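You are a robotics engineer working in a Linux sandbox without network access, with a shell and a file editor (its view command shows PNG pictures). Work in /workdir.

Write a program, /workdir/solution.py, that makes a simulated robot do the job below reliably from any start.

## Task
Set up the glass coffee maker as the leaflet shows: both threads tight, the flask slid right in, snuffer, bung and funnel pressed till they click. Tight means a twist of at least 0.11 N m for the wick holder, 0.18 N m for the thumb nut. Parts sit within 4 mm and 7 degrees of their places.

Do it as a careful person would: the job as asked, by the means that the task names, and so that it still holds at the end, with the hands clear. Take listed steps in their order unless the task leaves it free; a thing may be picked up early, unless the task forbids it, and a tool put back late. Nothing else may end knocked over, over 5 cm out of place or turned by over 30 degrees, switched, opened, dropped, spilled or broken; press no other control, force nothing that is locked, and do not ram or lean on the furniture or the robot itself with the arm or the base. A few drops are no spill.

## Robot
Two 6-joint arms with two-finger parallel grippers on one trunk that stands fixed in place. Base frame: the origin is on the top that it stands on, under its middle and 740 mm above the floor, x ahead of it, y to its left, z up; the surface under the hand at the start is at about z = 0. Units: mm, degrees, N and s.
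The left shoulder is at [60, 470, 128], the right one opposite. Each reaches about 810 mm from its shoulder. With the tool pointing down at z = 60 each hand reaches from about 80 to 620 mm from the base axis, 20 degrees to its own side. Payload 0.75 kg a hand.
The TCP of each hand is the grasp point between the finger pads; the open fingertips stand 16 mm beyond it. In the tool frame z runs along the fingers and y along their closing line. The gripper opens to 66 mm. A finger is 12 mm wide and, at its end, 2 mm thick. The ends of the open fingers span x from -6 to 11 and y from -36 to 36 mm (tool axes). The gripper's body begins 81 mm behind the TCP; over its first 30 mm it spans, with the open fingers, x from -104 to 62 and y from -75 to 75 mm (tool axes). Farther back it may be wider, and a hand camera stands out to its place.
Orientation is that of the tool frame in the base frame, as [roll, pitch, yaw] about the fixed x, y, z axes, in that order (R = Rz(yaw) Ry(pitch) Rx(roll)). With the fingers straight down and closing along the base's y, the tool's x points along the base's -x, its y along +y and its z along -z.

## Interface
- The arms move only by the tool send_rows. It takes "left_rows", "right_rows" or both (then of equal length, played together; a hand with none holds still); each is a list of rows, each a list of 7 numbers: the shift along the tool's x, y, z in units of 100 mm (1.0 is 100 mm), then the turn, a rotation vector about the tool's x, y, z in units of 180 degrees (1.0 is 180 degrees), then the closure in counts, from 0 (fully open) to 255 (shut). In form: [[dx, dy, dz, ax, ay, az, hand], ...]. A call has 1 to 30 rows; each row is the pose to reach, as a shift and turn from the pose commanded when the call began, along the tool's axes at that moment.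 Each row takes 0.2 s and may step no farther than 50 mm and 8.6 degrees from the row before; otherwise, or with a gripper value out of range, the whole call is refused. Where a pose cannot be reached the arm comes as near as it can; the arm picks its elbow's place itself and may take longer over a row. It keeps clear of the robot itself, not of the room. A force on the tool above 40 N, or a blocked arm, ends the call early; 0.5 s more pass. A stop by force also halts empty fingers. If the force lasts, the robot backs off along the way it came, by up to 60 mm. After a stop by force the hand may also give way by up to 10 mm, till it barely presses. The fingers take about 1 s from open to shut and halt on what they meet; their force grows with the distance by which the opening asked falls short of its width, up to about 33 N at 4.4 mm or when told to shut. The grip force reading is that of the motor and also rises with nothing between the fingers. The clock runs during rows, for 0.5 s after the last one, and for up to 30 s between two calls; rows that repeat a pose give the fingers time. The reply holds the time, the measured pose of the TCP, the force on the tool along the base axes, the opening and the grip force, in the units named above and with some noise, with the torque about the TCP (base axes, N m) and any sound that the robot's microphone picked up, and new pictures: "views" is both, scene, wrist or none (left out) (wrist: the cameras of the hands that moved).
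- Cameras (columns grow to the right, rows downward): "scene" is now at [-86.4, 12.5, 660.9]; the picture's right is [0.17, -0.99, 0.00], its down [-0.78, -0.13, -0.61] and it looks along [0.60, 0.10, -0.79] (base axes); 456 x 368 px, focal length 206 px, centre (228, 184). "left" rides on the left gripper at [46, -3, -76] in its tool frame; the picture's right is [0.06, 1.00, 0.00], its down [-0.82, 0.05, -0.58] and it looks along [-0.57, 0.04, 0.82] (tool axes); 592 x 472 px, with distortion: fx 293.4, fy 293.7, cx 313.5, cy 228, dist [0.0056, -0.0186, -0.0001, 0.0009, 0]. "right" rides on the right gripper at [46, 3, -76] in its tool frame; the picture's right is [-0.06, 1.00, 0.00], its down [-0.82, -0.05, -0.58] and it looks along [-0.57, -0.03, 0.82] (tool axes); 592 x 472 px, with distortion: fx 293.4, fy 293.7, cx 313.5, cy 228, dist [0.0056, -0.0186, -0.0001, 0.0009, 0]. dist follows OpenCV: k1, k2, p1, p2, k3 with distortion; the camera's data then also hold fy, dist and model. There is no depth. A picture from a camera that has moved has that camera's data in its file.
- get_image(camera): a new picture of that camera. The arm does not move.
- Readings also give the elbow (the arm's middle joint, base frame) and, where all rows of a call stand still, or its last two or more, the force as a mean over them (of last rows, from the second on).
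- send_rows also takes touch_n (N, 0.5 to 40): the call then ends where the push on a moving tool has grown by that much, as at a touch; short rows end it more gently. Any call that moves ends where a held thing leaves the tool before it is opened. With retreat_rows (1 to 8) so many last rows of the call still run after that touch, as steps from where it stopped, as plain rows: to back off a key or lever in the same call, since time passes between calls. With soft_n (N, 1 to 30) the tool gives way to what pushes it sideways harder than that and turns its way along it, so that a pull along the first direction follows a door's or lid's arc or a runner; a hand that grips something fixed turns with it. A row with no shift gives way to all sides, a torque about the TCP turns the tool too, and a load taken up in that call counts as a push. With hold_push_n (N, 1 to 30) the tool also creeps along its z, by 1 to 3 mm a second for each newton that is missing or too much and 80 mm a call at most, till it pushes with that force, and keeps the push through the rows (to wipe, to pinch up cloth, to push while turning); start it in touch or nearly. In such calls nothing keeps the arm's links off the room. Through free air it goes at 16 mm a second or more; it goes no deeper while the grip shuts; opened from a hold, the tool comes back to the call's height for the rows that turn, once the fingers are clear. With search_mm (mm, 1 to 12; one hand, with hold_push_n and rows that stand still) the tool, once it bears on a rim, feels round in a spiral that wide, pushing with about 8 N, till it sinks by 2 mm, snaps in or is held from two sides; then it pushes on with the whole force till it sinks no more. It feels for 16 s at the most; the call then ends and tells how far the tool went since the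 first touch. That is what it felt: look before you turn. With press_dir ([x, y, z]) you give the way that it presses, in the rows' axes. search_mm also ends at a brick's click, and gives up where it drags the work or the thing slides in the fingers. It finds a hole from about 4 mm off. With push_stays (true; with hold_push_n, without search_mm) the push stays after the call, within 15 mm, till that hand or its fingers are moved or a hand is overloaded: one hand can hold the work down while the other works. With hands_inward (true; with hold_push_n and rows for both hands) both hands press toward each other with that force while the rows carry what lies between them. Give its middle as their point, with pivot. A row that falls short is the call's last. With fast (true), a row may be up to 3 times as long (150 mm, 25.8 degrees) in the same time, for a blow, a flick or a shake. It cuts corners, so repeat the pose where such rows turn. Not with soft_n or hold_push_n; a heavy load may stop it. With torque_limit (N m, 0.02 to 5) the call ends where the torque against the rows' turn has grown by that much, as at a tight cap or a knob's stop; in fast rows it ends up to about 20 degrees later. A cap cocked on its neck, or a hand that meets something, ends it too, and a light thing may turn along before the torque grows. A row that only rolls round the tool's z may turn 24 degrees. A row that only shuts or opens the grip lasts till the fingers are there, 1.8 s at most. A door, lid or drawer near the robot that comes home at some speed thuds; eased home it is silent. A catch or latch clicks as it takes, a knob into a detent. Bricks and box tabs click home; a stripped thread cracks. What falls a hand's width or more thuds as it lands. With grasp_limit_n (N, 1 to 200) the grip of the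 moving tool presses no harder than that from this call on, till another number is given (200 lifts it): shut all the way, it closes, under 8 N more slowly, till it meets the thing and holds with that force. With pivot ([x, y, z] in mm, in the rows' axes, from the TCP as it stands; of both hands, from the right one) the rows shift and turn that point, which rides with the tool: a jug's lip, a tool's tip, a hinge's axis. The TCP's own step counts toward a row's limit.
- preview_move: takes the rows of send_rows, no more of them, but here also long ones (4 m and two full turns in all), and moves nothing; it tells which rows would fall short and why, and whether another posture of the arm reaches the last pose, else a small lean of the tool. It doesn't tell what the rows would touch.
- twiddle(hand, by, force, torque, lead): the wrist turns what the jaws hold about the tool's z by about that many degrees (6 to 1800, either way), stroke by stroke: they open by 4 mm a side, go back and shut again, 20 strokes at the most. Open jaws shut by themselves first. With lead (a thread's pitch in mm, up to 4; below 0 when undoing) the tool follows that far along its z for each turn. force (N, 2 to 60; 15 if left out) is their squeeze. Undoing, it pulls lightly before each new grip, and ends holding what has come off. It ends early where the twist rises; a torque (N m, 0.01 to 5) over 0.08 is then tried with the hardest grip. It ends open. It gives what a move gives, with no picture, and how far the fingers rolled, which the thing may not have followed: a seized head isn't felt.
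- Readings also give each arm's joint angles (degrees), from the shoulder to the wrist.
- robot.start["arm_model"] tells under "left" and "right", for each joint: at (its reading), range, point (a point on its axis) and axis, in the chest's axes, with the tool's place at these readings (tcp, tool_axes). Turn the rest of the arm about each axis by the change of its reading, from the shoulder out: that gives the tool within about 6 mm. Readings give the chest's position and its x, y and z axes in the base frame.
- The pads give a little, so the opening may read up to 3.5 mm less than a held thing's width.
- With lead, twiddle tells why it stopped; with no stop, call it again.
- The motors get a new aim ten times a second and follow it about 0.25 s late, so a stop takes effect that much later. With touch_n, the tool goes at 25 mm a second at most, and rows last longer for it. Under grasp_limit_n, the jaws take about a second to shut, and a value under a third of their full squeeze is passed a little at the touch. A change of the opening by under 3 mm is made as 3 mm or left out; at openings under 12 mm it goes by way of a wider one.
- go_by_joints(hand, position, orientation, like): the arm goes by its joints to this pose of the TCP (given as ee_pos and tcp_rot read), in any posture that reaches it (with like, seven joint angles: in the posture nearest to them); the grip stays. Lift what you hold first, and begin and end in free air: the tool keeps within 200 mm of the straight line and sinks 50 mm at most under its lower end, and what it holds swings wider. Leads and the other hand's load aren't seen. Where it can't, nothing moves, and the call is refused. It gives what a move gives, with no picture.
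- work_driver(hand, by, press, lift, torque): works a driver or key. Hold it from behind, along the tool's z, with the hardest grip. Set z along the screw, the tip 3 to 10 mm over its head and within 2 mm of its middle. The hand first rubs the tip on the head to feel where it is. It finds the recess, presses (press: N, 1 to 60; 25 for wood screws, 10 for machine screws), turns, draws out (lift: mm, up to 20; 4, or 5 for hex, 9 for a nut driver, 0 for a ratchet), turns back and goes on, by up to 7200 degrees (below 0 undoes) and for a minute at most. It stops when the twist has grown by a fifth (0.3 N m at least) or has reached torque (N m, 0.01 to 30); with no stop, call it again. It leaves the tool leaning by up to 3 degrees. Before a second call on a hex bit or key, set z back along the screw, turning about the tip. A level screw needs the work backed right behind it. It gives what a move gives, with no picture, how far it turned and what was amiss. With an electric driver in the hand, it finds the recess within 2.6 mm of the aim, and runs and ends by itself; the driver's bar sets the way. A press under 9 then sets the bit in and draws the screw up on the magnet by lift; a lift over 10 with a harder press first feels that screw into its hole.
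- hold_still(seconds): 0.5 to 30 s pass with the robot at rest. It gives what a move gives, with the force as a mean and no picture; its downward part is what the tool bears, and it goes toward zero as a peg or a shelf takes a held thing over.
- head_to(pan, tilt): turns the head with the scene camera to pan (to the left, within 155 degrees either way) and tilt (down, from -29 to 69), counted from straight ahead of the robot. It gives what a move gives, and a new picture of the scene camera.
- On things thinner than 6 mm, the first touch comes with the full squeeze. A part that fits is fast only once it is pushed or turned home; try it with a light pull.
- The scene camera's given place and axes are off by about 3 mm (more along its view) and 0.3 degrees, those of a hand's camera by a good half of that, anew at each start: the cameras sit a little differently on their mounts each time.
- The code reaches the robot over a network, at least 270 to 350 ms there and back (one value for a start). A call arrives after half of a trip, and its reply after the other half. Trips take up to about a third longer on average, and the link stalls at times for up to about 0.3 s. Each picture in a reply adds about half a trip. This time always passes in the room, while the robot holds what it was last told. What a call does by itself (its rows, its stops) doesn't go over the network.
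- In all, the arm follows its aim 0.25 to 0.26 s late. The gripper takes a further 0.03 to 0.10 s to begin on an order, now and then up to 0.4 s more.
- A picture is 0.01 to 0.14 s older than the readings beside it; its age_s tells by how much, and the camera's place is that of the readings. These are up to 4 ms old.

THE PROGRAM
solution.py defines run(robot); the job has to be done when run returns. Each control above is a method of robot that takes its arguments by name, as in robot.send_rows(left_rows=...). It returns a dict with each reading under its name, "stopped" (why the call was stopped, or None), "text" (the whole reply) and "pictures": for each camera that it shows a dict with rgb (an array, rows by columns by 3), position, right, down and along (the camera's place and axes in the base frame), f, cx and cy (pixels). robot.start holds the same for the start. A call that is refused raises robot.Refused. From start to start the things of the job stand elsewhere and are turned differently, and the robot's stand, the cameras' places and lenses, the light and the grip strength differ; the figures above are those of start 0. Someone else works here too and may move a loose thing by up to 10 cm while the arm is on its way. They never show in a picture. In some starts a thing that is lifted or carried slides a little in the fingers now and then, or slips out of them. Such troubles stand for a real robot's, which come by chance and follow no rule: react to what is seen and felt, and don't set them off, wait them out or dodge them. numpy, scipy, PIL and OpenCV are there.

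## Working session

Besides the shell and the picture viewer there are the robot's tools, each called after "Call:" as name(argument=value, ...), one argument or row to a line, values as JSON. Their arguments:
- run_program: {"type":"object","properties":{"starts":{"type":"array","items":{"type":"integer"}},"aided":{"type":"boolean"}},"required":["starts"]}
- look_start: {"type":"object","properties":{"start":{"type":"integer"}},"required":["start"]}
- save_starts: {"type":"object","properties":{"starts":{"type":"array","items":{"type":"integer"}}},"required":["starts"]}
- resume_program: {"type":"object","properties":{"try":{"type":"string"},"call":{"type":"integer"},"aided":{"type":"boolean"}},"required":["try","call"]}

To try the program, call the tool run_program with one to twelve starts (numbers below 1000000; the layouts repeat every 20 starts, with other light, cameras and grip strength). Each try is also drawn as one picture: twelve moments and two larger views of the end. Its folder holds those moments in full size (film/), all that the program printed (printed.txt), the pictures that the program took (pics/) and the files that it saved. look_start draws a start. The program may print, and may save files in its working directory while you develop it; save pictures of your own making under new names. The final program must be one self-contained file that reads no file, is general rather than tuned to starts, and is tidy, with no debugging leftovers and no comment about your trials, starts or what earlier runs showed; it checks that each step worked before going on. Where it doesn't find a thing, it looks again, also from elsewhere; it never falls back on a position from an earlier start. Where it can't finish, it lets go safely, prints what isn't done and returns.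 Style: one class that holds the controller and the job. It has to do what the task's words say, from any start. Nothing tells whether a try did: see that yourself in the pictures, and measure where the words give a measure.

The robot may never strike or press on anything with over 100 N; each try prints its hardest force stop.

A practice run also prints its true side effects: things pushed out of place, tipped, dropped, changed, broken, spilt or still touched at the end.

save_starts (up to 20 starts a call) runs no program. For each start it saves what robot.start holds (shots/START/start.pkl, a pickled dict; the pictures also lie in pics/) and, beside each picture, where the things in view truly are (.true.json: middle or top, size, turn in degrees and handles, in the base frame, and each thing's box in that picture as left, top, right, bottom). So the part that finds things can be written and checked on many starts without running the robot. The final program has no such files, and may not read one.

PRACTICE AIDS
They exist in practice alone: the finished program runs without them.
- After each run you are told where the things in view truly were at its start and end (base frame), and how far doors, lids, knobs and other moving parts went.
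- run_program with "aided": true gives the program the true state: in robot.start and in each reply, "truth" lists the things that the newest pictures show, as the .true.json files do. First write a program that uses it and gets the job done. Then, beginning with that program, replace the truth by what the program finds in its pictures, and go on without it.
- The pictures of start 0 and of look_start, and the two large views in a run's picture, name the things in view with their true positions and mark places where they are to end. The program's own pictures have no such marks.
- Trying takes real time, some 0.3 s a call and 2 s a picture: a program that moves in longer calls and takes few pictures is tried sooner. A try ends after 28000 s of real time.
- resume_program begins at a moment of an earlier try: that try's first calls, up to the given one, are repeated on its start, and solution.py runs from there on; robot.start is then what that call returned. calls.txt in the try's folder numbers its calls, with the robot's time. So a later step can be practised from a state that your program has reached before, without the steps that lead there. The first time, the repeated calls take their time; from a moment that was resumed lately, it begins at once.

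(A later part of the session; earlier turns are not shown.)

```bash
cd /workdir; sed -n 231,460p src/e_world.py; cat src/g_survey.py
```

```text
        fit = snap(view, model, search(view, model, prior, spread, self.random), prior, spread)
        if fit.fit > 0.7:
            self.learn(view.camera, hand, fit.pose, fit.weight, fit.pull, scatter((0.3, 0.2, 0.5, 0.2, 0.2, 0.2)))

    def slip(self, name, scale):
        """The covariance of how far a held part may have slid in the fingers."""
        hand = self.parent[name]
        return scatter(scale * SLIP, inv(self.within(hand, name)) @ PAD) if hand in HANDS else 0

    def sight(self, view, name):
        """Seek a thing in a picture near where it is thought to be and learn from it; None if that is unclear.

        Its own hand's camera also seeks a held part farther off; if it fits much better there, it has slid.
        """
        prior, slope = self.relation(view.camera, name)
        others = self.neighbours(name, self.pose(name))
        model = self.model(view, name, prior, others)
        if cells_of(view, carry(prior, model.points))[1].sum() < 24:
            return None
        middle = model.points.mean(0)
        ray, size = middle - inv(prior)[:3, 3], np.sqrt(np.mean(norm(model.points - middle) ** 2))
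        blur = 0.12 + 0.15 * norm(ray) / view.focal[0]
        noise = scatter(blur * np.array([1, 1, norm(ray) / size, 80 / size, 80 / size, 60 / size]), facing(middle, ray))
        best, slid = None, 0
        for scale in (0, 1, 3) if view.camera == LENS.get(self.parent[name]) else (0,):
            spread = slope @ self.doubt @ slope.T + noise + self.slip(name, scale)
            pose = search(view, model, prior, spread, self.random)
            outline = self.model(view, name, pose, others)
            fit = snap(view, outline, pose, prior, spread) if len(outline.points) >= 24 else None
            if fit and fit.shown >= 24 and (not best or fit.fit > 1.15 * best.fit):
                best, slid = fit, scale
                self.last = fit, outline, evidence(view, outline, fit.pose[None])[0], prior, spread, scale
        if not best or best.fit < 0.8 * LEAST_FIT.get(name, PLAIN_FIT):
            return False if best and best.fit < 0.35 else None
        self.allow_slip(name, slid)
        self.learn(view.camera, name, best.pose, best.weight, best.pull, noise)
        return True

    def allow_slip(self, name, scale):
        self.doubt[SLOT[name], SLOT[name]] += self.slip(name, scale)

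    def look(self, camera):
        """Take a picture, sight what it should show and seek in it what is missing."""
        view = self.view(camera)
        hulls = {name: carry(self.within(view.camera, name), HULLS[name])
                 for name in THINGS if name not in self.lost & self.tumbled or self.parent[name]}
        share = {name: (cells_of(view, hull)[1] & (norm(hull) < view.reach)).mean() for name, hull in hulls.items()}
        names = sorted(filter(share.get, share), key=lambda name: -share[name] * BULK[name] / norm(hulls[name]).mean())
        before, trials = (self.bias, self.doubt, self.base), []
        for first in range(min(len(names), 3) or 1):
            self.bias, self.doubt, self.base = (store.copy() for store in before)
            verdicts = {name: self.sight(view, name) for name in names[first:] + names[:first]}
            seen = [name for name in verdicts if verdicts[name]]
            absent = [name for name in verdicts if verdicts[name] is False and share[name] > 0.7]
            trials.append((seen, absent, self.bias, self.doubt, self.base))
            if len(absent) < max(len(seen), 1):  # else the first may have been moved and misled the rest
                break
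        view.seen, view.absent, self.bias, self.doubt, self.base = max(trials, key=lambda trial: len(trial[0]))
        self.lost = self.lost.union(name for name in view.absent if self.parent[name] is None).difference(view.seen)
        view.seen += self.find(view)
        return view

    def survey_table(self, view):
        """Find the table's edges, square to the robot, and the leaflet, the one big thing on it."""
        points = plan_points()
        xs, ys = points[0, :, 0], points[:, 0, 1]
        cells, shown = cells_of(view, carry(inv(self.pose(view.camera)), points))
        light, red, yellow = np.moveaxis((view.hues - view.wood)[cells], -1, 0)
        pale = shown & (yellow + 0.15 * np.clip(light, -0.7, 0.3) < -0.19)
        wood, ahead = shown & ~pale & (red > -0.12), (xs > 200) & (xs < 380)
        self.sides = ys[wood[:, ahead].sum(1) > 0.6 * shown[:, ahead].sum(1)][[0, -1]]
        seen = wood.sum(0) > 30
        tones = np.interp(xs, xs[seen], np.ma.median(np.ma.array(light - 2 * red, mask=~wood), 0)[seen])
        steps = np.convolve(np.pad(tones, 8, "edge"), np.sign(np.arange(-8, 9)) / 8, "valid")
        edges = [xs[(sense * steps * beside).argmax()] if (sense * steps * beside).max() > 0.2 else end
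                 for sense, beside, end in ((-1, xs < -30, xs[0]), (1, xs > 250, xs[-1]))]
        self.table, self.rear = prism([(x, y) for x in edges for y in self.sides]), min(edges[0], ROBOT_REAR)
        pale = np.uint8(pale & (beyond(self.table, points) < -10))
        pales, woods = (cv2.blur(np.float32(mask), (29, 29)) for mask in (pale, wood))
        near = cv2.dilate(np.uint8((pales > 0.2) & (pales > 5 * woods)), np.ones((37, 37)))
        hidden = points[cv2.morphologyEx(pale & near, cv2.MORPH_OPEN, np.ones((7, 7))) > 0]
        self.leaflet = np.array([(0, 0, 1, NOWHERE[2, 3])])
        if len(hidden):
            self.leaflet = np.vstack([prism(hidden) + [0, 0, 0, 10], LEAFLET_TOP])
        if len(hidden) and beyond(self.table, hidden).max() < -25 < hidden[:, 0].min():
            self.leaflet = np.vstack([self.leaflet, wedge(hidden, self.pose(view.camera)[:3, 3], LEAFLET_TOP[3])])

    def table_points(self, pitch):
        """A grid over the table, without the leaflet's place."""
        grid = plan_points(pitch).reshape(-1, 3)
        return grid[(beyond(self.table, grid) < 0) & (beyond(self.leaflet, grid) > 10)]

    def shape_of(self, name):
        """The shape by which a missing thing is sought."""
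        return FULL_RACK if name == RACK == self.parent[FUNNEL] else name

    def seats(self, name):
        """Where a part that has tumbled may have dropped in, upright."""
        seats = [(STEPS[name].base, STEPS[name].seat)] + [(RACK, IN_RACK.get(name))] * (name in IN_RACK)
        return [self.pose(base) @ seat for base, seat in seats]

    def propped(self, name, points):
        """Whether a thing with its anchor over some points of the table may have tumbled onto another."""
        others = np.vstack([carry(self.pose(other), HULLS[other]) for other in THINGS if other != name])
        return (KDTree(others[:, :2]).query(points[:, :2])[0] < SPAN[name] + 8) & (name in self.tumbled)

    def landed(self, view, name, pose):
        """A pose, moved along the line of sight till the thing just clears the table and its neighbours."""
        shifts = np.outer(np.arange(-15, 26), unit(self.pose(view.camera)[:3, 3] - anchor_of(name, pose)))
        points = carry(pose, HULLS[name]) + shifts[:, None]
        rooms = [distance_to(shape, carry(inv(pose), points)) + 2 for shape in self.neighbours(name, pose)]
        return shift(shifts[np.min([points[..., 2], *rooms], (0, 2)).clip(max=-0.5).argmax()]) @ pose

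    def candidates(self, view, name, reach):
        """The likeliest places of a thing on the table, each with its evidence."""
        into, height = inv(self.pose(view.camera)), self.pose(view.camera)[2, 3]
        pitch = np.clip(GIRTH[name] / 5, 2.5, 6) * np.clip(height / 300, 0.6, 1)
        grid = self.table_points(pitch)
        grid = grid[norm(carry(into, grid)) < reach]
        telling = cv2.GaussianBlur(likeness(view, ANCHORS[name][1]), (0, 0), 0.7 * pitch * view.focal[0] / height)
        rests, found = LEANS[name] if name in self.tumbled else (0,), []
        for lean in [*rests, *(odd for odd in range(0, 181, 30) if np.abs(np.subtract(rests, odd)).min() > 14)]:
            rest = resting(name, spin(Y, lean))
            turns = spin(Z, np.arange(0, 360, 10 if name in ANGULAR or tipped(rest) else 360)) @ rest
            cells, shown = cells_of(view, carry(into, grid + anchor_of(name, rest) * UP))
            likely = grid[shown & (telling[cells] > 0.08)]
            likely = likely if lean in rests else likely[self.propped(name, likely)]
            likely = self.random.permutation(likely)[:(60000 if lean in rests else 20000) // len(turns)]
            poses = np.vstack([shift(likely - anchor_of(name, turn) * [1, 1, 0]) @ turn for turn in turns])
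            count = 8 if name not in self.tumbled else 4 if lean in rests else 2
            found += [self.weigh(view, name, pose, pitch) for pose in self.shortlist(view, name, poses, count)]
        twins = [pose @ END_FOR_END for sureness, pose in found if sureness > 5 and name == SNUFFER in self.tumbled]
        return found + [self.weigh(view, name, pose, pitch) for pose in twins]

    def shortlist(self, view, name, poses, count):
        """A few of some poses, unlike each other, that a picture speaks for most."""
        ahead, anchors = inv(self.pose(view.camera)) @ poses, anchor_of(name, poses)
        eyes = inv(ahead)[:, :3, 3]
        aspects = np.round(unit(eyes) * 3) @ [1, 7, 49]
        scores, best = np.zeros(len(poses)), []
        for aspect in set(aspects):
            own = np.flatnonzero(aspects == aspect)
            model = self.model(view, name, ahead[own[norm(eyes[own] - eyes[own].mean(0)).argmin()]], count=50)
            scores[own] = np.concatenate([evidence(view, model, ahead[own[first:first + 2000]])
                                          for first in range(0, len(own), 2000)])
        while len(best) < count and scores.max(initial=0) > 0:
            best.append(scores.argmax())
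            alike = np.abs(poses[:, :3, :3] - poses[best[-1], :3, :3]).max((1, 2)) < 0.3
            scores[alike & (norm(anchors - anchors[best[-1]]) < 0.2 * GIRTH[name] + 12)] = 0
        return poses[best]

    def judge(self, view, name, pose, doubt, askew=0, others=()):
        """How sure it is that a thing lies near a pose, and its best pose there."""
        camera, anchor, yaw = self.pose(view.camera), anchor_of(name, pose), 6 * (name in ANGULAR or tipped(pose))
        prior = inv(camera) @ pose
        spread = (scatter([doubt, doubt, 1, askew, askew, max(askew, yaw)], inv(pose) @ shift(anchor))
                  + scatter([0, 0, askew / 2, 0, 0, 0], inv(pose) @ facing(anchor, camera[:3, 3] - anchor)))
        model = self.model(view, name, prior, others, 200)
        if len(model.points) < 8:
            return 0, pose
        fit = snap(view, model, search(view, model, prior, spread, self.random), prior, spread)
        sureness = evidence(view, model, fit.pose[None])[0] * fit.fit * (fit.fit > LEAST_FIT.get(name, PLAIN_FIT))
        return sureness * (2 if name in (RACK, FULL_RACK, FUNNEL) else 1), camera @ fit.pose

    def weigh(self, view, name, pose, doubt):
        """The evidence for a thing lying near a pose, flat on the table or propped on another, and its best pose."""
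        flat = self.judge(view, name, pose, doubt)
        if not self.propped(name, anchor_of(name, pose)[None])[0]:
            return flat
        askew = self.judge(view, name, pose, doubt, min(200 / SPAN[name], 10))[1]
        sureness, askew = self.judge(view, name, self.landed(view, name, askew), 1, 2)
        fair = at_rest(name, self.landed(view, name, flat[1]), 4) and flat[0] >= 0.85 * sureness
        return flat if fair else (0.9 * sureness, askew)

    def merit(self, view, name, sureness, pose):
        """Of the ways in which a tumbled part may lie, those count more that explain more edges or are like its last."""
        if name not in self.tumbled:
            return sureness
        edges = self.model(view, name, inv(self.pose(view.camera)) @ pose, count=2000).points
        return sureness * len(edges) / 100 * (1 + 0.2 * pose[:2, 2] @ self.pose(name)[:2, 2])

    def blot(self, view, names):
        """Let what known things explain in a picture count for nothing else, save a foot that a part may show on."""
        for name in list(names):
            showing = [part for part in self.lost & self.tumbled if ANCHORS[part][1] != SHAPES[name][0].paint]
            pose, floor = self.within(view.camera, name), 13 * bool(showing and name in (STAND, RACK))
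            pixels = project(view, carry(pose, SKINS[name][SKINS[name][:, 2] >= floor])).round().astype(int)
            for pixel in pixels[(np.abs(pixels) < 1000).all(1)]:
                cv2.circle(view.cover, pixel.tolist(), int(2.5 * view.focal[0] / norm(pose[:3, 3])) + 1, 0, -1)

    def place(self, view, name, pose):
        """Take a missing thing to lie where a picture shows it."""
        askew, level, camera = 1.5 * tipped(pose), level_frame(pose), self.pose(view.camera)
        if name in self.tumbled and not at_rest(name, pose, 3):
            self.put(name, view.camera, inv(camera) @ pose, (3, 3, 3, 4, 4, 4), shift(ANCHORS[name][0]))
            self.attach(name, None)
        else:
            self.put(name, view.camera, inv(camera) @ pose,
                     (3, 3, 3, 1 + askew, 1 + askew, 3 * (name in ANGULAR or tipped(pose))), level)
            self.pin(name, None, resting(name, pose), np.add((FREE, FREE, 0.3, 0.2, 0.2, FREE), askew), level)
        self.lost.remove(name)

    def find(self, view):
        """Place those missing things that a picture shows, the surest first; gives their names.

        The head's camera is too far off to tell how a thing lies that has tumbled.
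        """
        names = [name for name in THINGS if name in self.lost - (self.tumbled if view.camera == LENS["scene"] else set())]
        finds = [(name, *self.judge(view, name, seat, 2, 1, self.neighbours(name, seat)))
                 for name in names if name in self.tumbled for seat in self.seats(name)]
        self.blot(view, filter(self.known, THINGS) if names else ())
        finds += [(name, *find) for name in names
                  for find in self.candidates(view, self.shape_of(name), reach_for(view, name))]
        found = []
        while finds := [find for find in finds if find[1] > SURE]:
            name, _, pose = max(finds, key=lambda find: self.merit(view, *find))
            self.place(view, name, pose)
            found += [member for member in self.family(name) if self.sight(view, member)]
            self.blot(view, self.family(name))
            finds = [(other, self.judge(view, self.shape_of(other), at, 1)[0] if norm((at - pose)[:2, 3]) < 250 else score, at)
                     for other, score, at in finds if other != name]
        return found

    # ---------------------------------------------------------- searching

    def park(self, hand):
        """Raise a hand over its own side of the table."""
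        inward = -np.sign(self.shoulder[hand][1])
        poses = unchart(self.shoulder[hand], np.array([(inward * azimuth, radius, 280, 0, 0, 20)
                                                       for azimuth in (10, 30) for radius in (330, 400)]))
        if norm(self.pose(hand)[:3, 3] - poses[:, :3, 3]).min() > 40:
            self.go_to_best(hand, poses, self.trouble(hand, poses[:, None]) + np.arange(len(poses)))

    def peer(self, hand, point, distance, elevation, across=np.zeros(3), partner=None):
        """Give a hand's camera a free view of a point from about this far and high, and across a direction."""
        headings, tilts = np.mgrid[-180:180:15, -45:76:10].reshape(2, -1)
        lens, poses, costs = self.base[LENS[hand]], [], []
        for stretch in (1, 1.25, 1.6):
            sightline = carry(lens, np.outer(np.linspace(0, stretch * distance, 21), unit(np.array([0, -0.28, 1]))))
            tools = shift(point) @ spin(Z, headings) @ spin(Y, 180 - tilts) @ shift(-sightline[-1])
            rays = unit(moved(tools, lens[:3, 3]) - point)
            riders = np.vstack([self.riders(hand), np.c_[sightline[2:15], np.zeros(13)]])
            poses.append(tools)
            costs.append(self.trouble(hand, tools[:, None], riders=riders, partner=partner) + 30 * (stretch - 1)
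                         + np.abs(np.degrees(np.arcsin(rays[:, 2])) - elevation) / 3 + 25 * (rays @ across) ** 2
                         + norm((self.solve(hand, tools) - self.joints[hand]) * JOINT_EFFORT) / 30)
        self.go_to_best(hand, np.vstack(poses), np.concatenate(costs))
        return self.look(hand)

    def overlook(self, point, distance):
        """Look down at a point with an empty hand, as a rule the nearer one."""
        hand = "left" if point[1] > 10 * self.daring * self.random.normal() else "right"
        hand = OTHER[hand] if self.held(hand) else hand
        self.park(OTHER[hand])
        self.grip(hand, WIDEST)
        return self.peer(hand, point, distance, 70)

    def haunts(self, name):
        """Where to look for a thing: where it was, where the head may see it or cannot see, then all of the table."""
        for hand in HANDS:
            self.park(hand)
        view, shape = self.look("scene"), self.shape_of(name)
        guesses = sorted(self.candidates(view, shape, view.reach), key=lambda guess: -guess[0])
        poses = [self.pose(name)] * bool(self.pose(name)[2, 3] > -100) + [pose for _, pose in guesses[:4]]
        spots = [anchor_of(name, pose) for pose in poses + (self.seats(name) if name in self.tumbled else [])]
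        eye = self.pose(view.camera)[:3, 3]
        rays = [anchor_of(tall, self.pose(tall)) - eye for tall in filter(self.known, (FUNNEL, FLASK, RACK, STAND))]
        spots += [eye - ray * eye[2] / ray[2] for ray in rays]
        sweep = self.table_points(60)
        sweep = sweep[np.min([norm(sweep - shoulder * [1, 1, 0]) for shoulder in self.shoulder.values()], 0) > 130]
        return np.array(spots + sorted(sweep, key=lambda spot: norm(spot - (spots or [sweep.mean(0)])[0])))

    def seek(self, name):
        """Make sure that a thing's place is known; how one lies that has tumbled is settled from close by."""
        if self.known(name):
            return
        root = next(lost for lost in self.lost if name in self.family(lost))
        if self.daring and root in LEANS:
            self.tumbled.add(root)
        spots = self.haunts(root)
        while len(spots) and not self.known(name):
            spot, spots = spots[0], spots[1:]
            with suppress(RuntimeError):
                view = self.overlook(spot, 380 - spot[2] if self.lost & {STAND, FLASK, FUNNEL, RACK} else 280)
                ahead = carry(inv(self.pose(view.camera)), spots[:, None] + 25 * np.vstack([np.eye(3), -np.eye(2, 3)]))
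                spots = spots[~(cells_of(view, ahead)[1] & (norm(ahead) < reach_for(view, root))).all(1)]
                if root in self.tumbled - self.lost and self.parent[root] is None:
                    self.lost.add(root)
                    self.overlook(anchor_of(root, self.pose(root)), 140 + SPAN[root])
        if not self.known(name):
            raise RuntimeError(f"the {name} is nowhere to be seen")

    def survey(self, camera):
        """Take in the table with the head's camera, the arms out of the way."""
        self.read(self.robot.head_to(pan=0, tilt=66))
        self.put(LENS[camera], None, lens_pose(self.reply["pictures"][camera]), (3, 3, 5, 0.3, 0.3, 0.3))
        for hand in HANDS:
            self.park(hand)
        view = self.view(camera)
        self.survey_table(view)
        self.find(view)
        for hand in HANDS:
            self.fit_fingers(hand)

    def calibrate(self, name):
        """Let both hands' cameras look at one thing and all round it, which tells how their arms truly stand."""
        for hand in HANDS:
            self.seek(name)
            self.park(OTHER[hand])
            self.peer(hand, self.pose(name)[:3, 3], 380, 60)
```

```bash
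cd /workdir; cat src/f_motion.py
```

```text
    # ------------------------------------------------------------- moving

    def read(self, reply):
        self.reply = reply
        self.heard += "".join(line for line in reply["text"].splitlines() if "heard" in line)
        for hand in HANDS:
            pose = shift(reply[hand + "_ee_pos"])
            pose[:3, :3] = Rotation.from_euler("xyz", reply[hand + "_tcp_rot"], degrees=True).as_matrix()
            joints = inverse(self.shoulder[hand], pose)
            self.forget_drift(hand, joints - self.joints.get(hand, joints))
            self.read_tool[hand], self.joints[hand], self.gap[hand] = pose, joints, reply[hand + "_finger_gap"]

    def resync(self, hand, trust=1.0):
        """Take the arm to be at rest and unloaded, so that its reading tells its order."""
        told = self.joints[hand] - SAG * own_weight(self.joints[hand])
        self.order[hand], self.slack[hand] = trust * told + (1 - trust) * self.order[hand], np.zeros(6)

    def send(self, hand, orders, **options):
        """Play joint orders as rows; true if they ran to their end."""
        ends = np.vstack([self.order[hand], orders])
        tools = links(self.shoulder[hand], ends)[:, 6]
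        steps = six_of(inv(tools[:-1]) @ tools[1:])
        counts = np.maximum(norm(steps[:, :3]) / 42, norm(steps[:, 3:]) / 7.5).astype(int) + 1
        orders = np.vstack([np.linspace(a, b, count + 1)[1:] for a, b, count in zip(ends, ends[1:], counts)])
        closure = round(255 * (1 - self.opening[hand] / WIDEST))
        for first in range(0, len(orders), 30):
            batch = np.vstack([self.order[hand], orders[first:first + 30]])
            poses = links(self.shoulder[hand], batch)[:, 6]
            steps = six_of(inv(poses[0]) @ poses[1:]) / np.repeat([100, 180], 3)
            self.read(self.robot.send_rows(**{hand + "_rows": [[*step, closure] for step in steps.tolist()]}, **options))
            self.order[hand] = batch[-1]
            halted = self.reply["stopped"] or "out of reach" in self.reply["text"]
            if halted:
                self.resync(hand)
            self.mind_load(hand)
            if halted:
                return False
        return True

    def mind_load(self, hand):
        """Notice when the fingers have shut on nothing."""
        name = self.held(hand)
        if name and self.gap[hand] < 1:
            self.lose(name)
            raise RuntimeError(f"the {name} slipped out of the fingers")

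    def grip(self, hand, opening):
        opening = min(opening, WIDEST)
        if opening != self.opening[hand]:
            self.opening[hand] = opening
            self.send(hand, self.order[hand][None])

    def orders_for(self, hand, path):
        """The orders that make the joints' readings go on from the first of a path despite friction and sag."""
        at, orders = path[0], []
        for joints, drag in zip(path[1:], friction(path[1:])):
            moving = np.abs(joints - at) > 0.04
            self.slack[hand] = np.where(moving, drag * np.sign(joints - at), self.slack[hand])
            at = np.where(moving, joints, at)
            orders.append(at + self.slack[hand])
        return np.array(orders) - SAG * own_weight(path[1:])

    def drive(self, hand, path):
        """Follow a path of joint readings through free air, and ease off at its end so that the arm does not creep."""
        orders = self.orders_for(hand, np.vstack([self.joints[hand], path]))
        if not self.send(hand, np.vstack([orders, orders[[-1, -1, -1]], orders[-1] - self.slack[hand]])):
            raise RuntimeError(f"the {hand} arm was stopped: {self.reply['stopped'] or 'out of reach'}")
        self.resync(hand, 0.6)

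    def glide(self, hand, goal, step=8.0):
        """Go straight to a pose."""
        self.drive(hand, self.solve(hand, line(self.pose(hand), goal, step, 3)))

    def inch(self, hand, goal, tip, force=None):
        """Take a short step, in which stiff joints with little to do leave it to the wrist to place the tip.

        With a force the tip may bear on something; without, what the step misses by is made up for in the next.
        """
        joints, frames = self.joints[hand], self.true_links(hand, self.joints[hand])
        origin, axes = np.hsplit(twists(frames), 2)
        effects = np.hstack([np.radians(origin + np.cross(axes, moved(frames[6], tip))), axes]).T
        turn = self.solve(hand, goal) - joints
        busy = np.abs(turn) >= LEAST_TURN
        target = joints + np.linalg.pinv(effects * busy) @ effects @ turn
        self.slack[hand] = self.slack[hand] * busy
        orders = self.orders_for(hand, np.array([joints, target, target]))
        if not self.send(hand, orders + (0 if force is None else self.bearing(hand, joints, force, tip))):
            raise RuntimeError(f"the {hand} arm was stopped: {self.reply['stopped'] or 'out of reach'}")
        if force is None:
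            self.order[hand] = self.order[hand] + 0.4 * (self.joints[hand] - target)

    def feed(self, hand, goal, onward, tip=PAD[:3, 3], push=None, stride=2.4):
        """Steer a point of the tool along a line to its goal, through free air or as far as a push takes it.

        Gives how far it fell short.
        """
        def remaining():
            return (moved(goal, tip) - moved(self.pose(hand), tip)) @ onward

        whole, force, stalls = remaining(), 0, 0
        for _ in range(int(whole / stride) + (3 if push is None else 10)):
            left = remaining()
            if left < 0.9 or stalls == 2:
                break
            step = left / max(round(left / (stride if whole - left < 20 or left < 12 else 6)), 1)
            self.inch(hand, shift((step - left) * onward) @ goal, tip, push and force * onward)
            lag = step - left + remaining()
            if push:
                stalls = (stalls + 1) * (force == push and step - lag < 0.4)
                force = np.clip(force + 0.8 * lag, 0, push)
        return remaining()

    def settle(self, hand, goal, within=1.2):
        """Bring the pads to a pose that they are near."""
        for _ in range(3):
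            if norm((goal @ PAD - self.pose(hand) @ PAD)[:3, 3]) > within:
                self.inch(hand, goal, PAD[:3, 3])

    def bearing(self, hand, joints, force, tip=PAD[:3, 3]):
        """What to add to the joints' orders so that a point of the tool exerts a force."""
        frames = self.true_links(hand, joints)
        return COMPLIANCE * joint_torques(frames, moved(frames[..., 6, :, :], tip), force)

    def press(self, hand, force, tip=PAD[:3, 3], correction=0):
        """Make a point of the tool exert a force from where it is, and no other."""
        joints = self.joints[hand]
        load = self.bearing(hand, joints, force, tip)
        self.slack[hand] = friction(joints) * np.sign(load) * (np.abs(load) > norm(force) / 100)
        order = joints + correction + load + self.slack[hand] - SAG * own_weight(joints)
        self.send(hand, np.linspace(self.order[hand], order, 4)[[1, 2, 3, 3]])

    def follow(self, hand, way):
        """Go along a charted way, slowly at both ends."""
        dense = np.vstack([way[:1]] + [np.linspace(a, b, 41)[1:] for a, b in zip(way, way[1:])])
        tools = unchart(self.shoulder[hand], dense)
        path, steps = self.solve(hand, tools), six_of(inv(tools[:-1]) @ tools[1:])
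        effort = np.max([norm(steps[:, :3]) / 30, norm(steps[:, 3:]) / 6, np.abs(np.diff(path, axis=0)).max(1) / 7], 0)
        gone = np.r_[0, np.cumsum(effort + 1e-9)]
        count = int(gone[-1]) + 4
        pace = np.minimum(np.minimum(np.arange(1, count + 1) / 2, np.arange(count, 0, -1) / 4), 1)
        marks = np.cumsum(pace) / pace.sum() * gone[-1]
        self.drive(hand, np.stack([np.interp(marks, gone, angles) for angles in path.T], -1))

    def sprout(self, hand, roots, goals, freely):
        """Charted poses a random step up from some roots and toward some goals; a load is kept level if it can be."""
        shoulder, empty = self.shoulder[hand], not self.held(hand)
        steps = self.random.normal(size=roots.shape) * [6, 50, 50, 15, 0, 15 * (empty or freely)]
        steps[:, 2] += np.clip(270 - roots[:, 2], -30, 90)
        shoots = roots + steps * self.random.uniform(0, 1.4, (len(roots), 1))
        shares = self.random.uniform(0, 1, roots.shape)
        if empty and self.random.random() < 0.5:
            joints, ends = inverse(shoulder, unchart(shoulder, np.array([shoots, goals])))
            joints = np.clip(joints + (ends - joints) * shares ** 3 / 2, JOINT_LOW + 6, JOINT_HIGH - 6)
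            return chart(shoulder, links(shoulder, joints)[:, 6])
        return shoots + (goals - shoots) * shares ** 4

    def route(self, hand, goal, margin=18.0):
        """Charted corners of a short, clear way to a pose, or None: trees grow from both ends till they meet."""
        shoulder = self.shoulder[hand]
        ends = np.array([chart(shoulder, self.pose(hand)), chart(shoulder, goal)])

        def rooms(charted):
            joints = self.solve(hand, unchart(shoulder, charted))
            return np.minimum(self.clearance(hand, joints).min(1), margin + 4 * joint_room(joints))

        at_ends = rooms(ends)

        def clear(starts, stops):
            """The margin may dwindle toward an end that lies close to something."""
            verdicts = np.ones(len(starts), bool)
            for spacing in (70, 10):
                legs = [np.linspace(a, b, int(norm((b - a) * CHART_SCALE) / spacing) + 3)
                        for a, b in zip(starts[verdicts], stops[verdicts])]
                if legs:
                    path = np.vstack(legs)
                    needed = (at_ends[:, None] - 1 + 0.15 * cdist(ends * CHART_SCALE, path * CHART_SCALE)).min(0)
                    verdicts[verdicts] = np.logical_and.reduceat(rooms(path) >= np.minimum(margin, needed),
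                                                                 np.cumsum([0] + [len(leg) for leg in legs[:-1]]))
            return verdicts

        trees, tried = ([ends[:1]], [ends[1:]]), set()
        for attempt in range(30):
            tips = [np.array([way[-1] for way in tree]) for tree in trees]
            lengths = [np.array([norm(np.diff(way, axis=0) * CHART_SCALE).sum() for way in tree]) for tree in trees]
            cost = cdist(tips[0] * CHART_SCALE, tips[1] * CHART_SCALE) + lengths[0][:, None] + lengths[1]
            cost *= self.random.uniform(1, 1 + attempt / 8, cost.shape)
            pairs = [pair for pair in zip(*np.unravel_index(cost.argsort(None), cost.shape)) if pair not in tried][:24]
            tried.update(pairs)
            first, second = np.array(pairs, int).reshape(-1, 2).T
            for index in np.flatnonzero(clear(tips[0][first], tips[1][second])):
                way, kept = np.vstack([trees[0][first[index]], trees[1][second[index]][::-1]]), [0]
                while kept[-1] < len(way) - 1:
                    later = np.arange(kept[-1] + 1, len(way))
                    kept.append(later[clear(way[[kept[-1]] * len(later)], way[later])].max(initial=later[0]))
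                return way[kept]
            for tree, own, others in zip(trees, tips, tips[::-1]):
                roots = self.random.integers(len(tree), size=16)
                shoots = self.sprout(hand, own[roots], self.random.choice(others, 16), attempt > 6)
                tree += [np.vstack([tree[root], shoot])
                         for root, shoot, fine in zip(roots, shoots, clear(own[roots], shoots)) if fine]
        return None

    def limbs(self, hand, joints, riders=np.zeros((0, 4))):
        """Centres and radii of balls that cover an arm and its hand, and of those that ride on the tool."""
        frames, balls = self.true_links(hand, joints), np.vstack([HAND_BALLS, riders])
        arm = np.stack([moved(frames[..., link, :, :], centre) for link, centre, _ in ARM_BALLS], -2)
        return (np.concatenate([arm, carry(frames[..., 6, :, :], balls[:, :3])], -2),
                np.r_[[radius for _, _, radius in ARM_BALLS], balls[:, 3]])

    def riders(self, hand, gap=None, ignore=()):
        """Balls that cover the fingers and what they hold."""
        load = [carry(self.within(hand, name), HULLS[name]) for name in self.family(hand)[1:] if name not in ignore]
        return np.vstack([finger_balls(self.gap[hand] if gap is None else gap)]
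                         + [np.c_[points, np.ones(len(points))] for points in load])

    def clearance(self, hand, joints, riders=None, ignore=(), partner=None):
        """For each posture and ball of an arm, its room from anything else; the bulky balls keep more.

        Walls may stand beside and behind the table. The other arm is taken in the partner's postures, else as it is.
        """
        centres, radii = self.limbs(hand, joints, self.riders(hand) if riders is None else riders)
        radii[:ARM_END] += 8
        radii[ARM_END:HAND_END] += 2
        x, y, z = np.moveaxis(centres, -1, 0)
        room = np.min([x - self.rear, y - self.sides[0] + OVERHANG, self.sides[1] + OVERHANG - y, z], 0) - radii
        things = [(SHAPES[name], self.pose(name), BULK[name], 0) for name in THINGS
                  if name not in (*ignore, *self.family(hand))]
        things += [(TRUNK, np.eye(4), 700, 0)]
        things += [(ARM_BASE, shift(self.shoulder[side] * [1, 1, 0]), 200, ARM_END * (side == hand)) for side in HANDS]
        for solids, pose, size, first in things:
            near = norm(centres - pose[:3, 3]) < size + radii + 30
            near[:, :first] = False
            gaps = distance_to(solids, carry(inv(pose), centres[near])) - radii[np.nonzero(near)[1]]
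            room[near] = np.minimum(room[near], gaps)
        room = np.minimum(room, beyond(self.leaflet, centres) - radii)
        body, upper = slice(ARM_END, HAND_END), slice(0, ARM_END - 6, 2)
        own = norm(centres[:, body, None] - centres[:, None, upper]) - radii[upper]
        room[:, body] = np.minimum(room[:, body], own.min(-1) - radii[body] + 10)
        for posture in [self.joints[OTHER[hand]]] if partner is None else partner:
            others, sizes = self.limbs(OTHER[hand], posture, finger_balls(self.gap[OTHER[hand]]))
            near = norm(centres[..., None, :] - others[[6, 14, ARM_END + 3]]).min(-1) < 280
            apart = (cdist(centres[near], others) - sizes).min(-1) - radii[np.nonzero(near)[1]] - 8
            room[near] = np.minimum(room[near], apart)
        return room

    def trouble(self, hand, poses, **surroundings):
        """For each row of tool poses, how near its worst one comes to a joint's end or to anything else."""
        joints = self.solve(hand, poses)
        slack = joint_room(joints).min(1)
        costs = np.where(slack > 0, 15 * np.exp(-np.abs(slack) / 3), np.inf)
        for first in range(0, (slack > 0).sum(), 50):
            rows = np.flatnonzero(slack > 0)[first:first + 50]
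            room = self.clearance(hand, joints[rows].reshape(-1, 6), **surroundings)
            room[:, HAND_END:] += 5 * (room[:, HAND_END:] > 0)
            room = room.reshape(len(rows), -1)
            costs[rows] += np.where(room.min(1) > 0, np.sqrt((3000 * np.exp(-np.abs(room) / 2.5)).sum(1)), np.inf)
        return costs

    def go_to_best(self, hand, poses, costs):
        """Travel to the cheapest of some poses that a way leads to; gives its index."""
        costs = costs + self.random.normal(size=len(costs)) * self.daring
        for _ in range(4):
            best = costs.argmin()
            if costs[best] == np.inf:
                break
            way = self.route(hand, poses[best])
            if way is not None:
                self.follow(hand, way)
                return best
            costs[norm(six_of(inv(poses[best]) @ poses) * [1, 1, 1, 3, 3, 3]) < 90] = np.inf
        raise RuntimeError(f"no clear way for the {hand} arm")
```

```bash
cd /workdir; sed -n 1,270p src/h_skills.py
```

```text
    # ------------------------------------------------------------ fitting

    def seat_of(self, name):
        """Where a part belongs on its base, turned about its own axis as it is now."""
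        seat = STEPS[name].seat
        if name in THREADS:
            seat = seat @ shift(-UP * THREADS[name].pitch * min(self.turned[name], THREADS[name].run) / 360)
        return seat @ spin(Z, heading_of(inv(seat) @ self.within(STEPS[name].base, name)) * (name != BRACKET))

    def misfit(self, name, offset=np.zeros(3)):
        """How far a part's nose is from its place, in its base's axes, and how far the part leans."""
        actual, wanted = self.within(STEPS[name].base, name), shift(offset) @ self.seat_of(name)
        return moved(actual, nose(name)) - moved(wanted, nose(name)), lean_of(inv(wanted) @ actual)

    def sits(self, name):
        miss, lean = self.misfit(name)
        return abs(miss[2]) < min(STEPS[name].entry / 2, 3) and norm(miss[:2]) < 3 and lean < 4

    def aim(self, hand, name, offset):
        """The tool's pose that brings its part to an offset from the seat."""
        return self.pose(STEPS[name].base) @ shift(offset) @ self.seat_of(name) @ inv(self.within(hand, name))

    def disturb(self):
        """Allow that the stand and what sits loosely on it have given way."""
        for name in set(self.family(STAND)).intersection(PLAY):
            self.loosen(name, PLAY[name], shift(nose(name)))

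    def confirm(self, hand, name):
        """See that a part is still where the hand has come for it."""
        expected = self.pose(name)
        if name not in self.look(hand).seen:
            self.lost.add(name)
            self.loosen(name, (3, 3, 3, 2, 2, 0))
        if not self.known(name) or norm((self.pose(name) - expected)[:3, 3]) > 15:
            raise RuntimeError(f"the {name} is not where it was")

    def check_load(self, hand, name, slip):
        """See how a part lies in the fingers now."""
        self.allow_slip(name, slip)
        if name not in self.look(hand).seen:
            raise RuntimeError(f"the {name} does not show between the fingers")

    def placings(self, hand, name, grasps, **surroundings):
        """For tool poses in a part's frame, where the tool begins its way to the seat and what that way costs."""
        step = STEPS[name]
        poses = self.pose(step.base) @ shift(approach(name)) @ step.seat @ grasps[:, None]
        poses = np.concatenate([poses, backed(poses[:, -1:], 35)], 1)
        costs = self.trouble(hand, poses, riders=finger_balls(loose_gap(name)), ignore=[name], **surroundings)
        if name == FUNNEL:  # pressed from the side of the fork's mouth, it does not drive the flask out
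            costs += 6 - 6 * (inv(self.pose(BRACKET) @ STEPS[FLASK].seat) @ poses[:, -2] @ PAD)[:, 0, 3] / RIM
        return poses[:, 0], costs

    def pick_gap(self, name):
        return wide_gap(name) if self.daring < 6 else loose_gap(name)

    def pickings(self, hand, name, poses, ignore=()):
        """What it costs to bring the open fingers to some poses and to lift a part from there."""
        costs, fingers = np.full(len(poses), np.inf), finger_balls(self.pick_gap(name))
        steep = (poses[:, 2, 2] < -0.45) & (np.abs(poses[:, 2, 1]) < 0.15)
        costs[steep] = self.trouble(hand, backed(poses[steep, None], [0, 25, 70]), riders=fingers, ignore=ignore, partner=[])
        free = costs < np.inf
        costs[free] += self.trouble(hand, lift_of(name) @ poses[free, None], riders=fingers, ignore=[name], partner=[])
        return costs

    def fittings(self, hand, name, kinds):
        """For each of some kinds' grasps, what it costs to fit the part with it."""
        return np.concatenate([
            np.full(len(poses), drawback + (drawback < np.inf and self.placings(hand, name, poses, partner=[])[1].min()))
            for _, drawback, poses in kinds])

    @contextmanager
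    def foreseeing(self, name):
        """For a while, take the parts that come before one to be in their places."""
        now, earlier = (self.parent, self.base), list(STEPS)[:list(STEPS).index(name)]
        self.parent = self.parent | {part: STEPS[part].base for part in earlier}
        self.base = self.base | {part: STEPS[part].seat for part in earlier}
        try:
            yield
        finally:
            self.parent, self.base = now

    def go_over(self, name):
        """Choose the hand and grasp that suit both picking a part and fitting it, or else putting it down; go there."""
        kinds = grasps_of(name, 4 if self.daring else 15)
        tilts = np.concatenate([[kind.tilt] * len(kind.poses) for kind in kinds])
        poses = off_table(self.pose(name) @ np.vstack([kind.poses for kind in kinds]))
        detours = DETOUR + np.abs(lean_down(name, tilts)) + np.abs(tilts - 20) / 4
        onward = {hand: np.minimum(self.fittings(hand, name, kinds), detours) for hand in HANDS}
        costs = {hand: self.pickings(hand, name, poses) + onward[hand] for hand in HANDS}
        hand = min(HANDS, key=lambda hand: costs[hand].min() + self.daring * self.random.normal())
        self.park(OTHER[hand])
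        self.grip(hand, self.pick_gap(name))
        best = self.go_to_best(hand, backed(poses, 70), costs[hand])
        return hand, inv(self.pose(name)) @ poses[best], onward[hand][best] < DETOUR

    def set_down(self, hand, name):
        """Put a held part on a free spot of the table from which it is easy to fit, and let go."""
        grasp = inv(self.within(hand, name))
        square = spin(Z, -np.degrees(np.arctan2(-grasp[0, 1], grasp[1, 1])))
        tilt = chart(np.zeros(3), square @ grasp)[5]
        turns = spin(Z, np.arange(0, 360, 20))
        spots = self.table_points(50)
        spots = spots[(beyond(self.table, spots) < -70) & (norm(spots - self.pose(STAND)[:3, 3]) < 330)]
        poses = shift(spots)[:, None] @ turns @ resting(name, spin(Y, lean_down(name, tilt)) @ square) @ grasp
        costs = self.trouble(hand, shift(np.outer([50, 8], UP)) @ poses.reshape(-1, 1, 4, 4)).reshape(poses.shape[:2])
        grasps = np.vstack([kind.poses for kind in grasps_of(name)])
        with self.foreseeing(name):
            fittings = {side: self.fittings(side, name, grasps_of(name)) for side in HANDS}
            for spot, row in zip(spots, costs):
                rest = shift(spot) @ turns[row.argmin()] @ resting(name, spin(Y, LEANS[name][0])) @ square
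                row += min(DETOUR, *(np.min(self.pickings(side, name, off_table(rest @ grasps[cost < np.inf]), [name])
                                            + cost[cost < np.inf], initial=np.inf) if row.min() < np.inf else 0
                                     for side, cost in fittings.items()))
        poses = poses.reshape(-1, 4, 4)
        self.lower(hand, name, poses[self.go_to_best(hand, shift(50 * UP) @ poses, costs.ravel())])

    def lower(self, hand, name, goal):
        """Lower a held part till it bears, with the tool near a pose; let go and see how it lies."""
        self.glide(hand, shift(12 * UP) @ goal)
        self.feed(hand, shift(-8 * UP) @ goal, -UP, push=3)
        self.press(hand, np.zeros(3))
        self.lose(name)
        self.grip(hand, wide_gap(name))
        self.glide(hand, backed(self.pose(hand), 70))
        self.look(hand)

    def shut_on(self, hand, name, grasp):
        self.settle(hand, self.pose(name) @ grasp)
        self.grip(hand, 0)
        if not max(0.6 * STEPS[name].width, 1) < self.gap[hand] < STEPS[name].width + 5:
            raise RuntimeError(f"the fingers missed the {name}")

    def pick(self, name):
        """Take a part and lift it; true if the grasp is one to fit it with."""
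        self.seek(name)
        hand, grasp, fit = self.go_over(name)
        for close in (False, True):
            if close:
                self.glide(hand, backed(self.pose(name) @ grasp, 22))
            self.confirm(hand, name)
        goal = self.pose(name) @ grasp
        self.feed(hand, goal, unit(goal[:3, 2] - UP), stride=3.5)
        self.shut_on(hand, name, grasp)
        self.attach(name, hand)
        self.base[name] = shift(0, -(self.base[name] @ grasp)[1, 3], 0) @ self.base[name]
        rest, pads = self.pose(name), self.within(name, hand) @ PAD
        self.glide(hand, lift_of(name) @ self.pose(hand))
        self.check_load(hand, name, 1)
        if name not in IN_RACK and self.daring < 9 and (rest @ (self.within(name, hand) @ PAD - pads))[2, 3] > 4:
            self.lower(hand, name, shift((rest - self.pose(name))[2, 3] * UP) @ self.pose(hand))
            raise RuntimeError(f"the {name} slid in the fingers and has been put back")
        return fit and not (name == SNUFFER and tipped(rest))  # which of its ends is open shows only when it stands

    def bring_near(self, name):
        """Move a part that the growing coffee maker would put out of reach, while it can still be taken."""
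        self.seek(name)
        if self.parent[name] not in HANDS:
            poses = off_table(self.pose(name) @ np.vstack([kind.poses for kind in grasps_of(name)]))
            now = min(self.pickings(hand, name, poses).min() for hand in HANDS)
            with self.foreseeing(name):
                if any(self.pickings(hand, name, poses).min() <= now + 40 for hand in HANDS):
                    return
            self.pick(name)
        self.set_down(self.parent[name], name)

    def fetch(self, name):
        """Bring a part to the start of its approach, putting it down for another grasp if need be; gives the hand."""
        turns = spin(Z, np.arange(0, 360, 360 if name == BRACKET else 10))
        for _ in range(4):
            well_held = self.daring < 9 if self.parent[name] in HANDS else self.pick(name)
            hand = self.parent[name]
            self.seek(STAND)
            self.park(OTHER[hand])
            poses, costs = self.placings(hand, name, turns @ inv(self.within(hand, name)))
            if well_held and costs.min() < np.inf:
                self.go_to_best(hand, poses, costs)
                return hand
            self.set_down(hand, name)
        raise RuntimeError(f"no grasp suits the {name}")

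    def doubt_at_nose(self, name):
        """The level direction in which a part's nose is least sure against its base, as long as the doubt."""
        pose, slope = self.relation(STEPS[name].base, name)
        slope = (self.pose(name)[:3, :3] @ (slope[:3] + np.cross(np.radians(slope[3:]).T, nose(name)).T))[:2]
        values, vectors = np.linalg.eigh(slope @ self.doubt @ slope.T)
        return np.r_[vectors[:, 1], 0] * np.sqrt(values[1])

    def watch(self, hand, name):
        """Let the free hand look from the side at where the other's part goes in; true if it found a place for that."""
        way = approach(name)
        point = moved(self.pose(STEPS[name].base) @ shift(way[-2]) @ STEPS[name].seat, nose(name))
        postures = self.solve(hand, self.aim(hand, name, way))
        self.grip(OTHER[hand], WIDEST)
        try:
            self.peer(OTHER[hand], point, 150, 20, unit(self.doubt_at_nose(name)), postures)
        except RuntimeError:
            self.park(OTHER[hand])
            return False
        return True

    def check_room(self, hand, name, offsets):
        """See that the hand still has room for a part's way in, now that the places of both are known better."""
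        joints = self.solve(hand, self.aim(hand, name, np.array(offsets)))
        room = self.clearance(hand, joints, finger_balls(self.gap[hand]), partner=[])
        if room.min() < -3 or self.misfit(name)[1] > 8:
            raise RuntimeError(f"the {name} has to be brought up anew")

    def line_up(self, hand, name):
        """Bring a held part to the start of its way in; gives the hands whose cameras see it there."""
        gate, onward = approach(name)[1], unit(approach(name)[2] - approach(name)[1])
        cameras, astray = [hand] + [OTHER[hand]] * self.watch(hand, name), True
        for attempt in range(5):
            if astray:
                self.check_room(hand, name, [gate - 8 * onward, gate])
                self.glide(hand, self.aim(hand, name, gate - 8 * onward))
                self.feed(hand, self.aim(hand, name, gate), self.pose(STEPS[name].base)[:3, :3] @ onward,
                          moved(self.within(hand, name), nose(name)))
            self.allow_slip(name, 0.07)
            views = [self.look(camera) for camera in cameras]
            seen = {thing for view in views for thing in view.seen}.difference(views[-1].absent)
            if name not in seen or seen.isdisjoint([STEPS[name].base, STAND]):
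                raise RuntimeError(f"the {name} and its place do not show together")
            if attempt == 0 and (name in (BRACKET, FUNNEL) or norm(self.doubt_at_nose(name)) > 0.6 + (name == ROD)):
                cameras = [hand] + [OTHER[hand]] * self.watch(hand, name)
            miss = self.misfit(name, gate)[0]
            astray = norm(miss - 0.4 * (miss @ onward) * onward) > 2.2
            if not astray:
                return cameras
        raise RuntimeError(f"the {name} does not come into line")

    def way_in(self, hand, name):
        """A held part's approach; the rod is let go as low as the fingers reach into the funnel."""
        way = approach(name)
        if name == ROD:
            lower = way[-1] - np.outer(np.arange(2, 18, 2), UP)
            room = self.clearance(hand, self.solve(hand, self.aim(hand, name, lower)), finger_balls(loose_gap(name)))
            way[-1] -= 2 * UP * (room.min(1) > 3).sum()
        return way

    def slide_in(self, hand, name, aside):
        """Move a lined-up part along its way in as far as it goes freely; true if it has entered."""
        step, way = STEPS[name], self.way_in(hand, name)
        for start, end in zip(way[1:], way[2:]):
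            short = self.feed(hand, self.aim(hand, name, end + aside), self.pose(step.base)[:3, :3] @ unit(end - start),
                              moved(self.within(hand, name), nose(name)), step.push)
            if short > np.clip(step.entry / 2 + 1.5, 4.5, 12):
                return False
        return True

    def level_with(self, hand, pose):
        """A pose raised or lowered to the tool's present height."""
        return shift(UP * (self.pose(hand) - pose)[2, 3]) @ pose

    def press_home(self, hand, name):
        """Press a part into its seat, harder and harder till it clicks, while the hand is kept on its line."""
        start, correction = self.pose(hand), 0
        aim = moved(self.pose(FLASK), nose(FLASK)) - (start @ PAD)[:3, 3]  # so that the flask does not tip in the fork
        way = unit(aim) if name == FUNNEL else -UP
        for force in range(4, CLICKING[name] + 1, 2):
            strayed = self.solve(hand, self.level_with(hand, start)) - self.joints[hand]
            correction += 0.7 * strayed
            self.press(hand, force * way, correction=strayed + correction)
            if self.heard.count("snap") - self.heard.count("pop") > list(CLICKING).index(name):
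                break  # one that had popped out beneath it has clicked anew as well

    def push_in(self, name):
        """Push the flask back to the end of the fork with shut fingers, if it has crept out."""
        if self.misfit(name)[0][0] < 1:
            return
```

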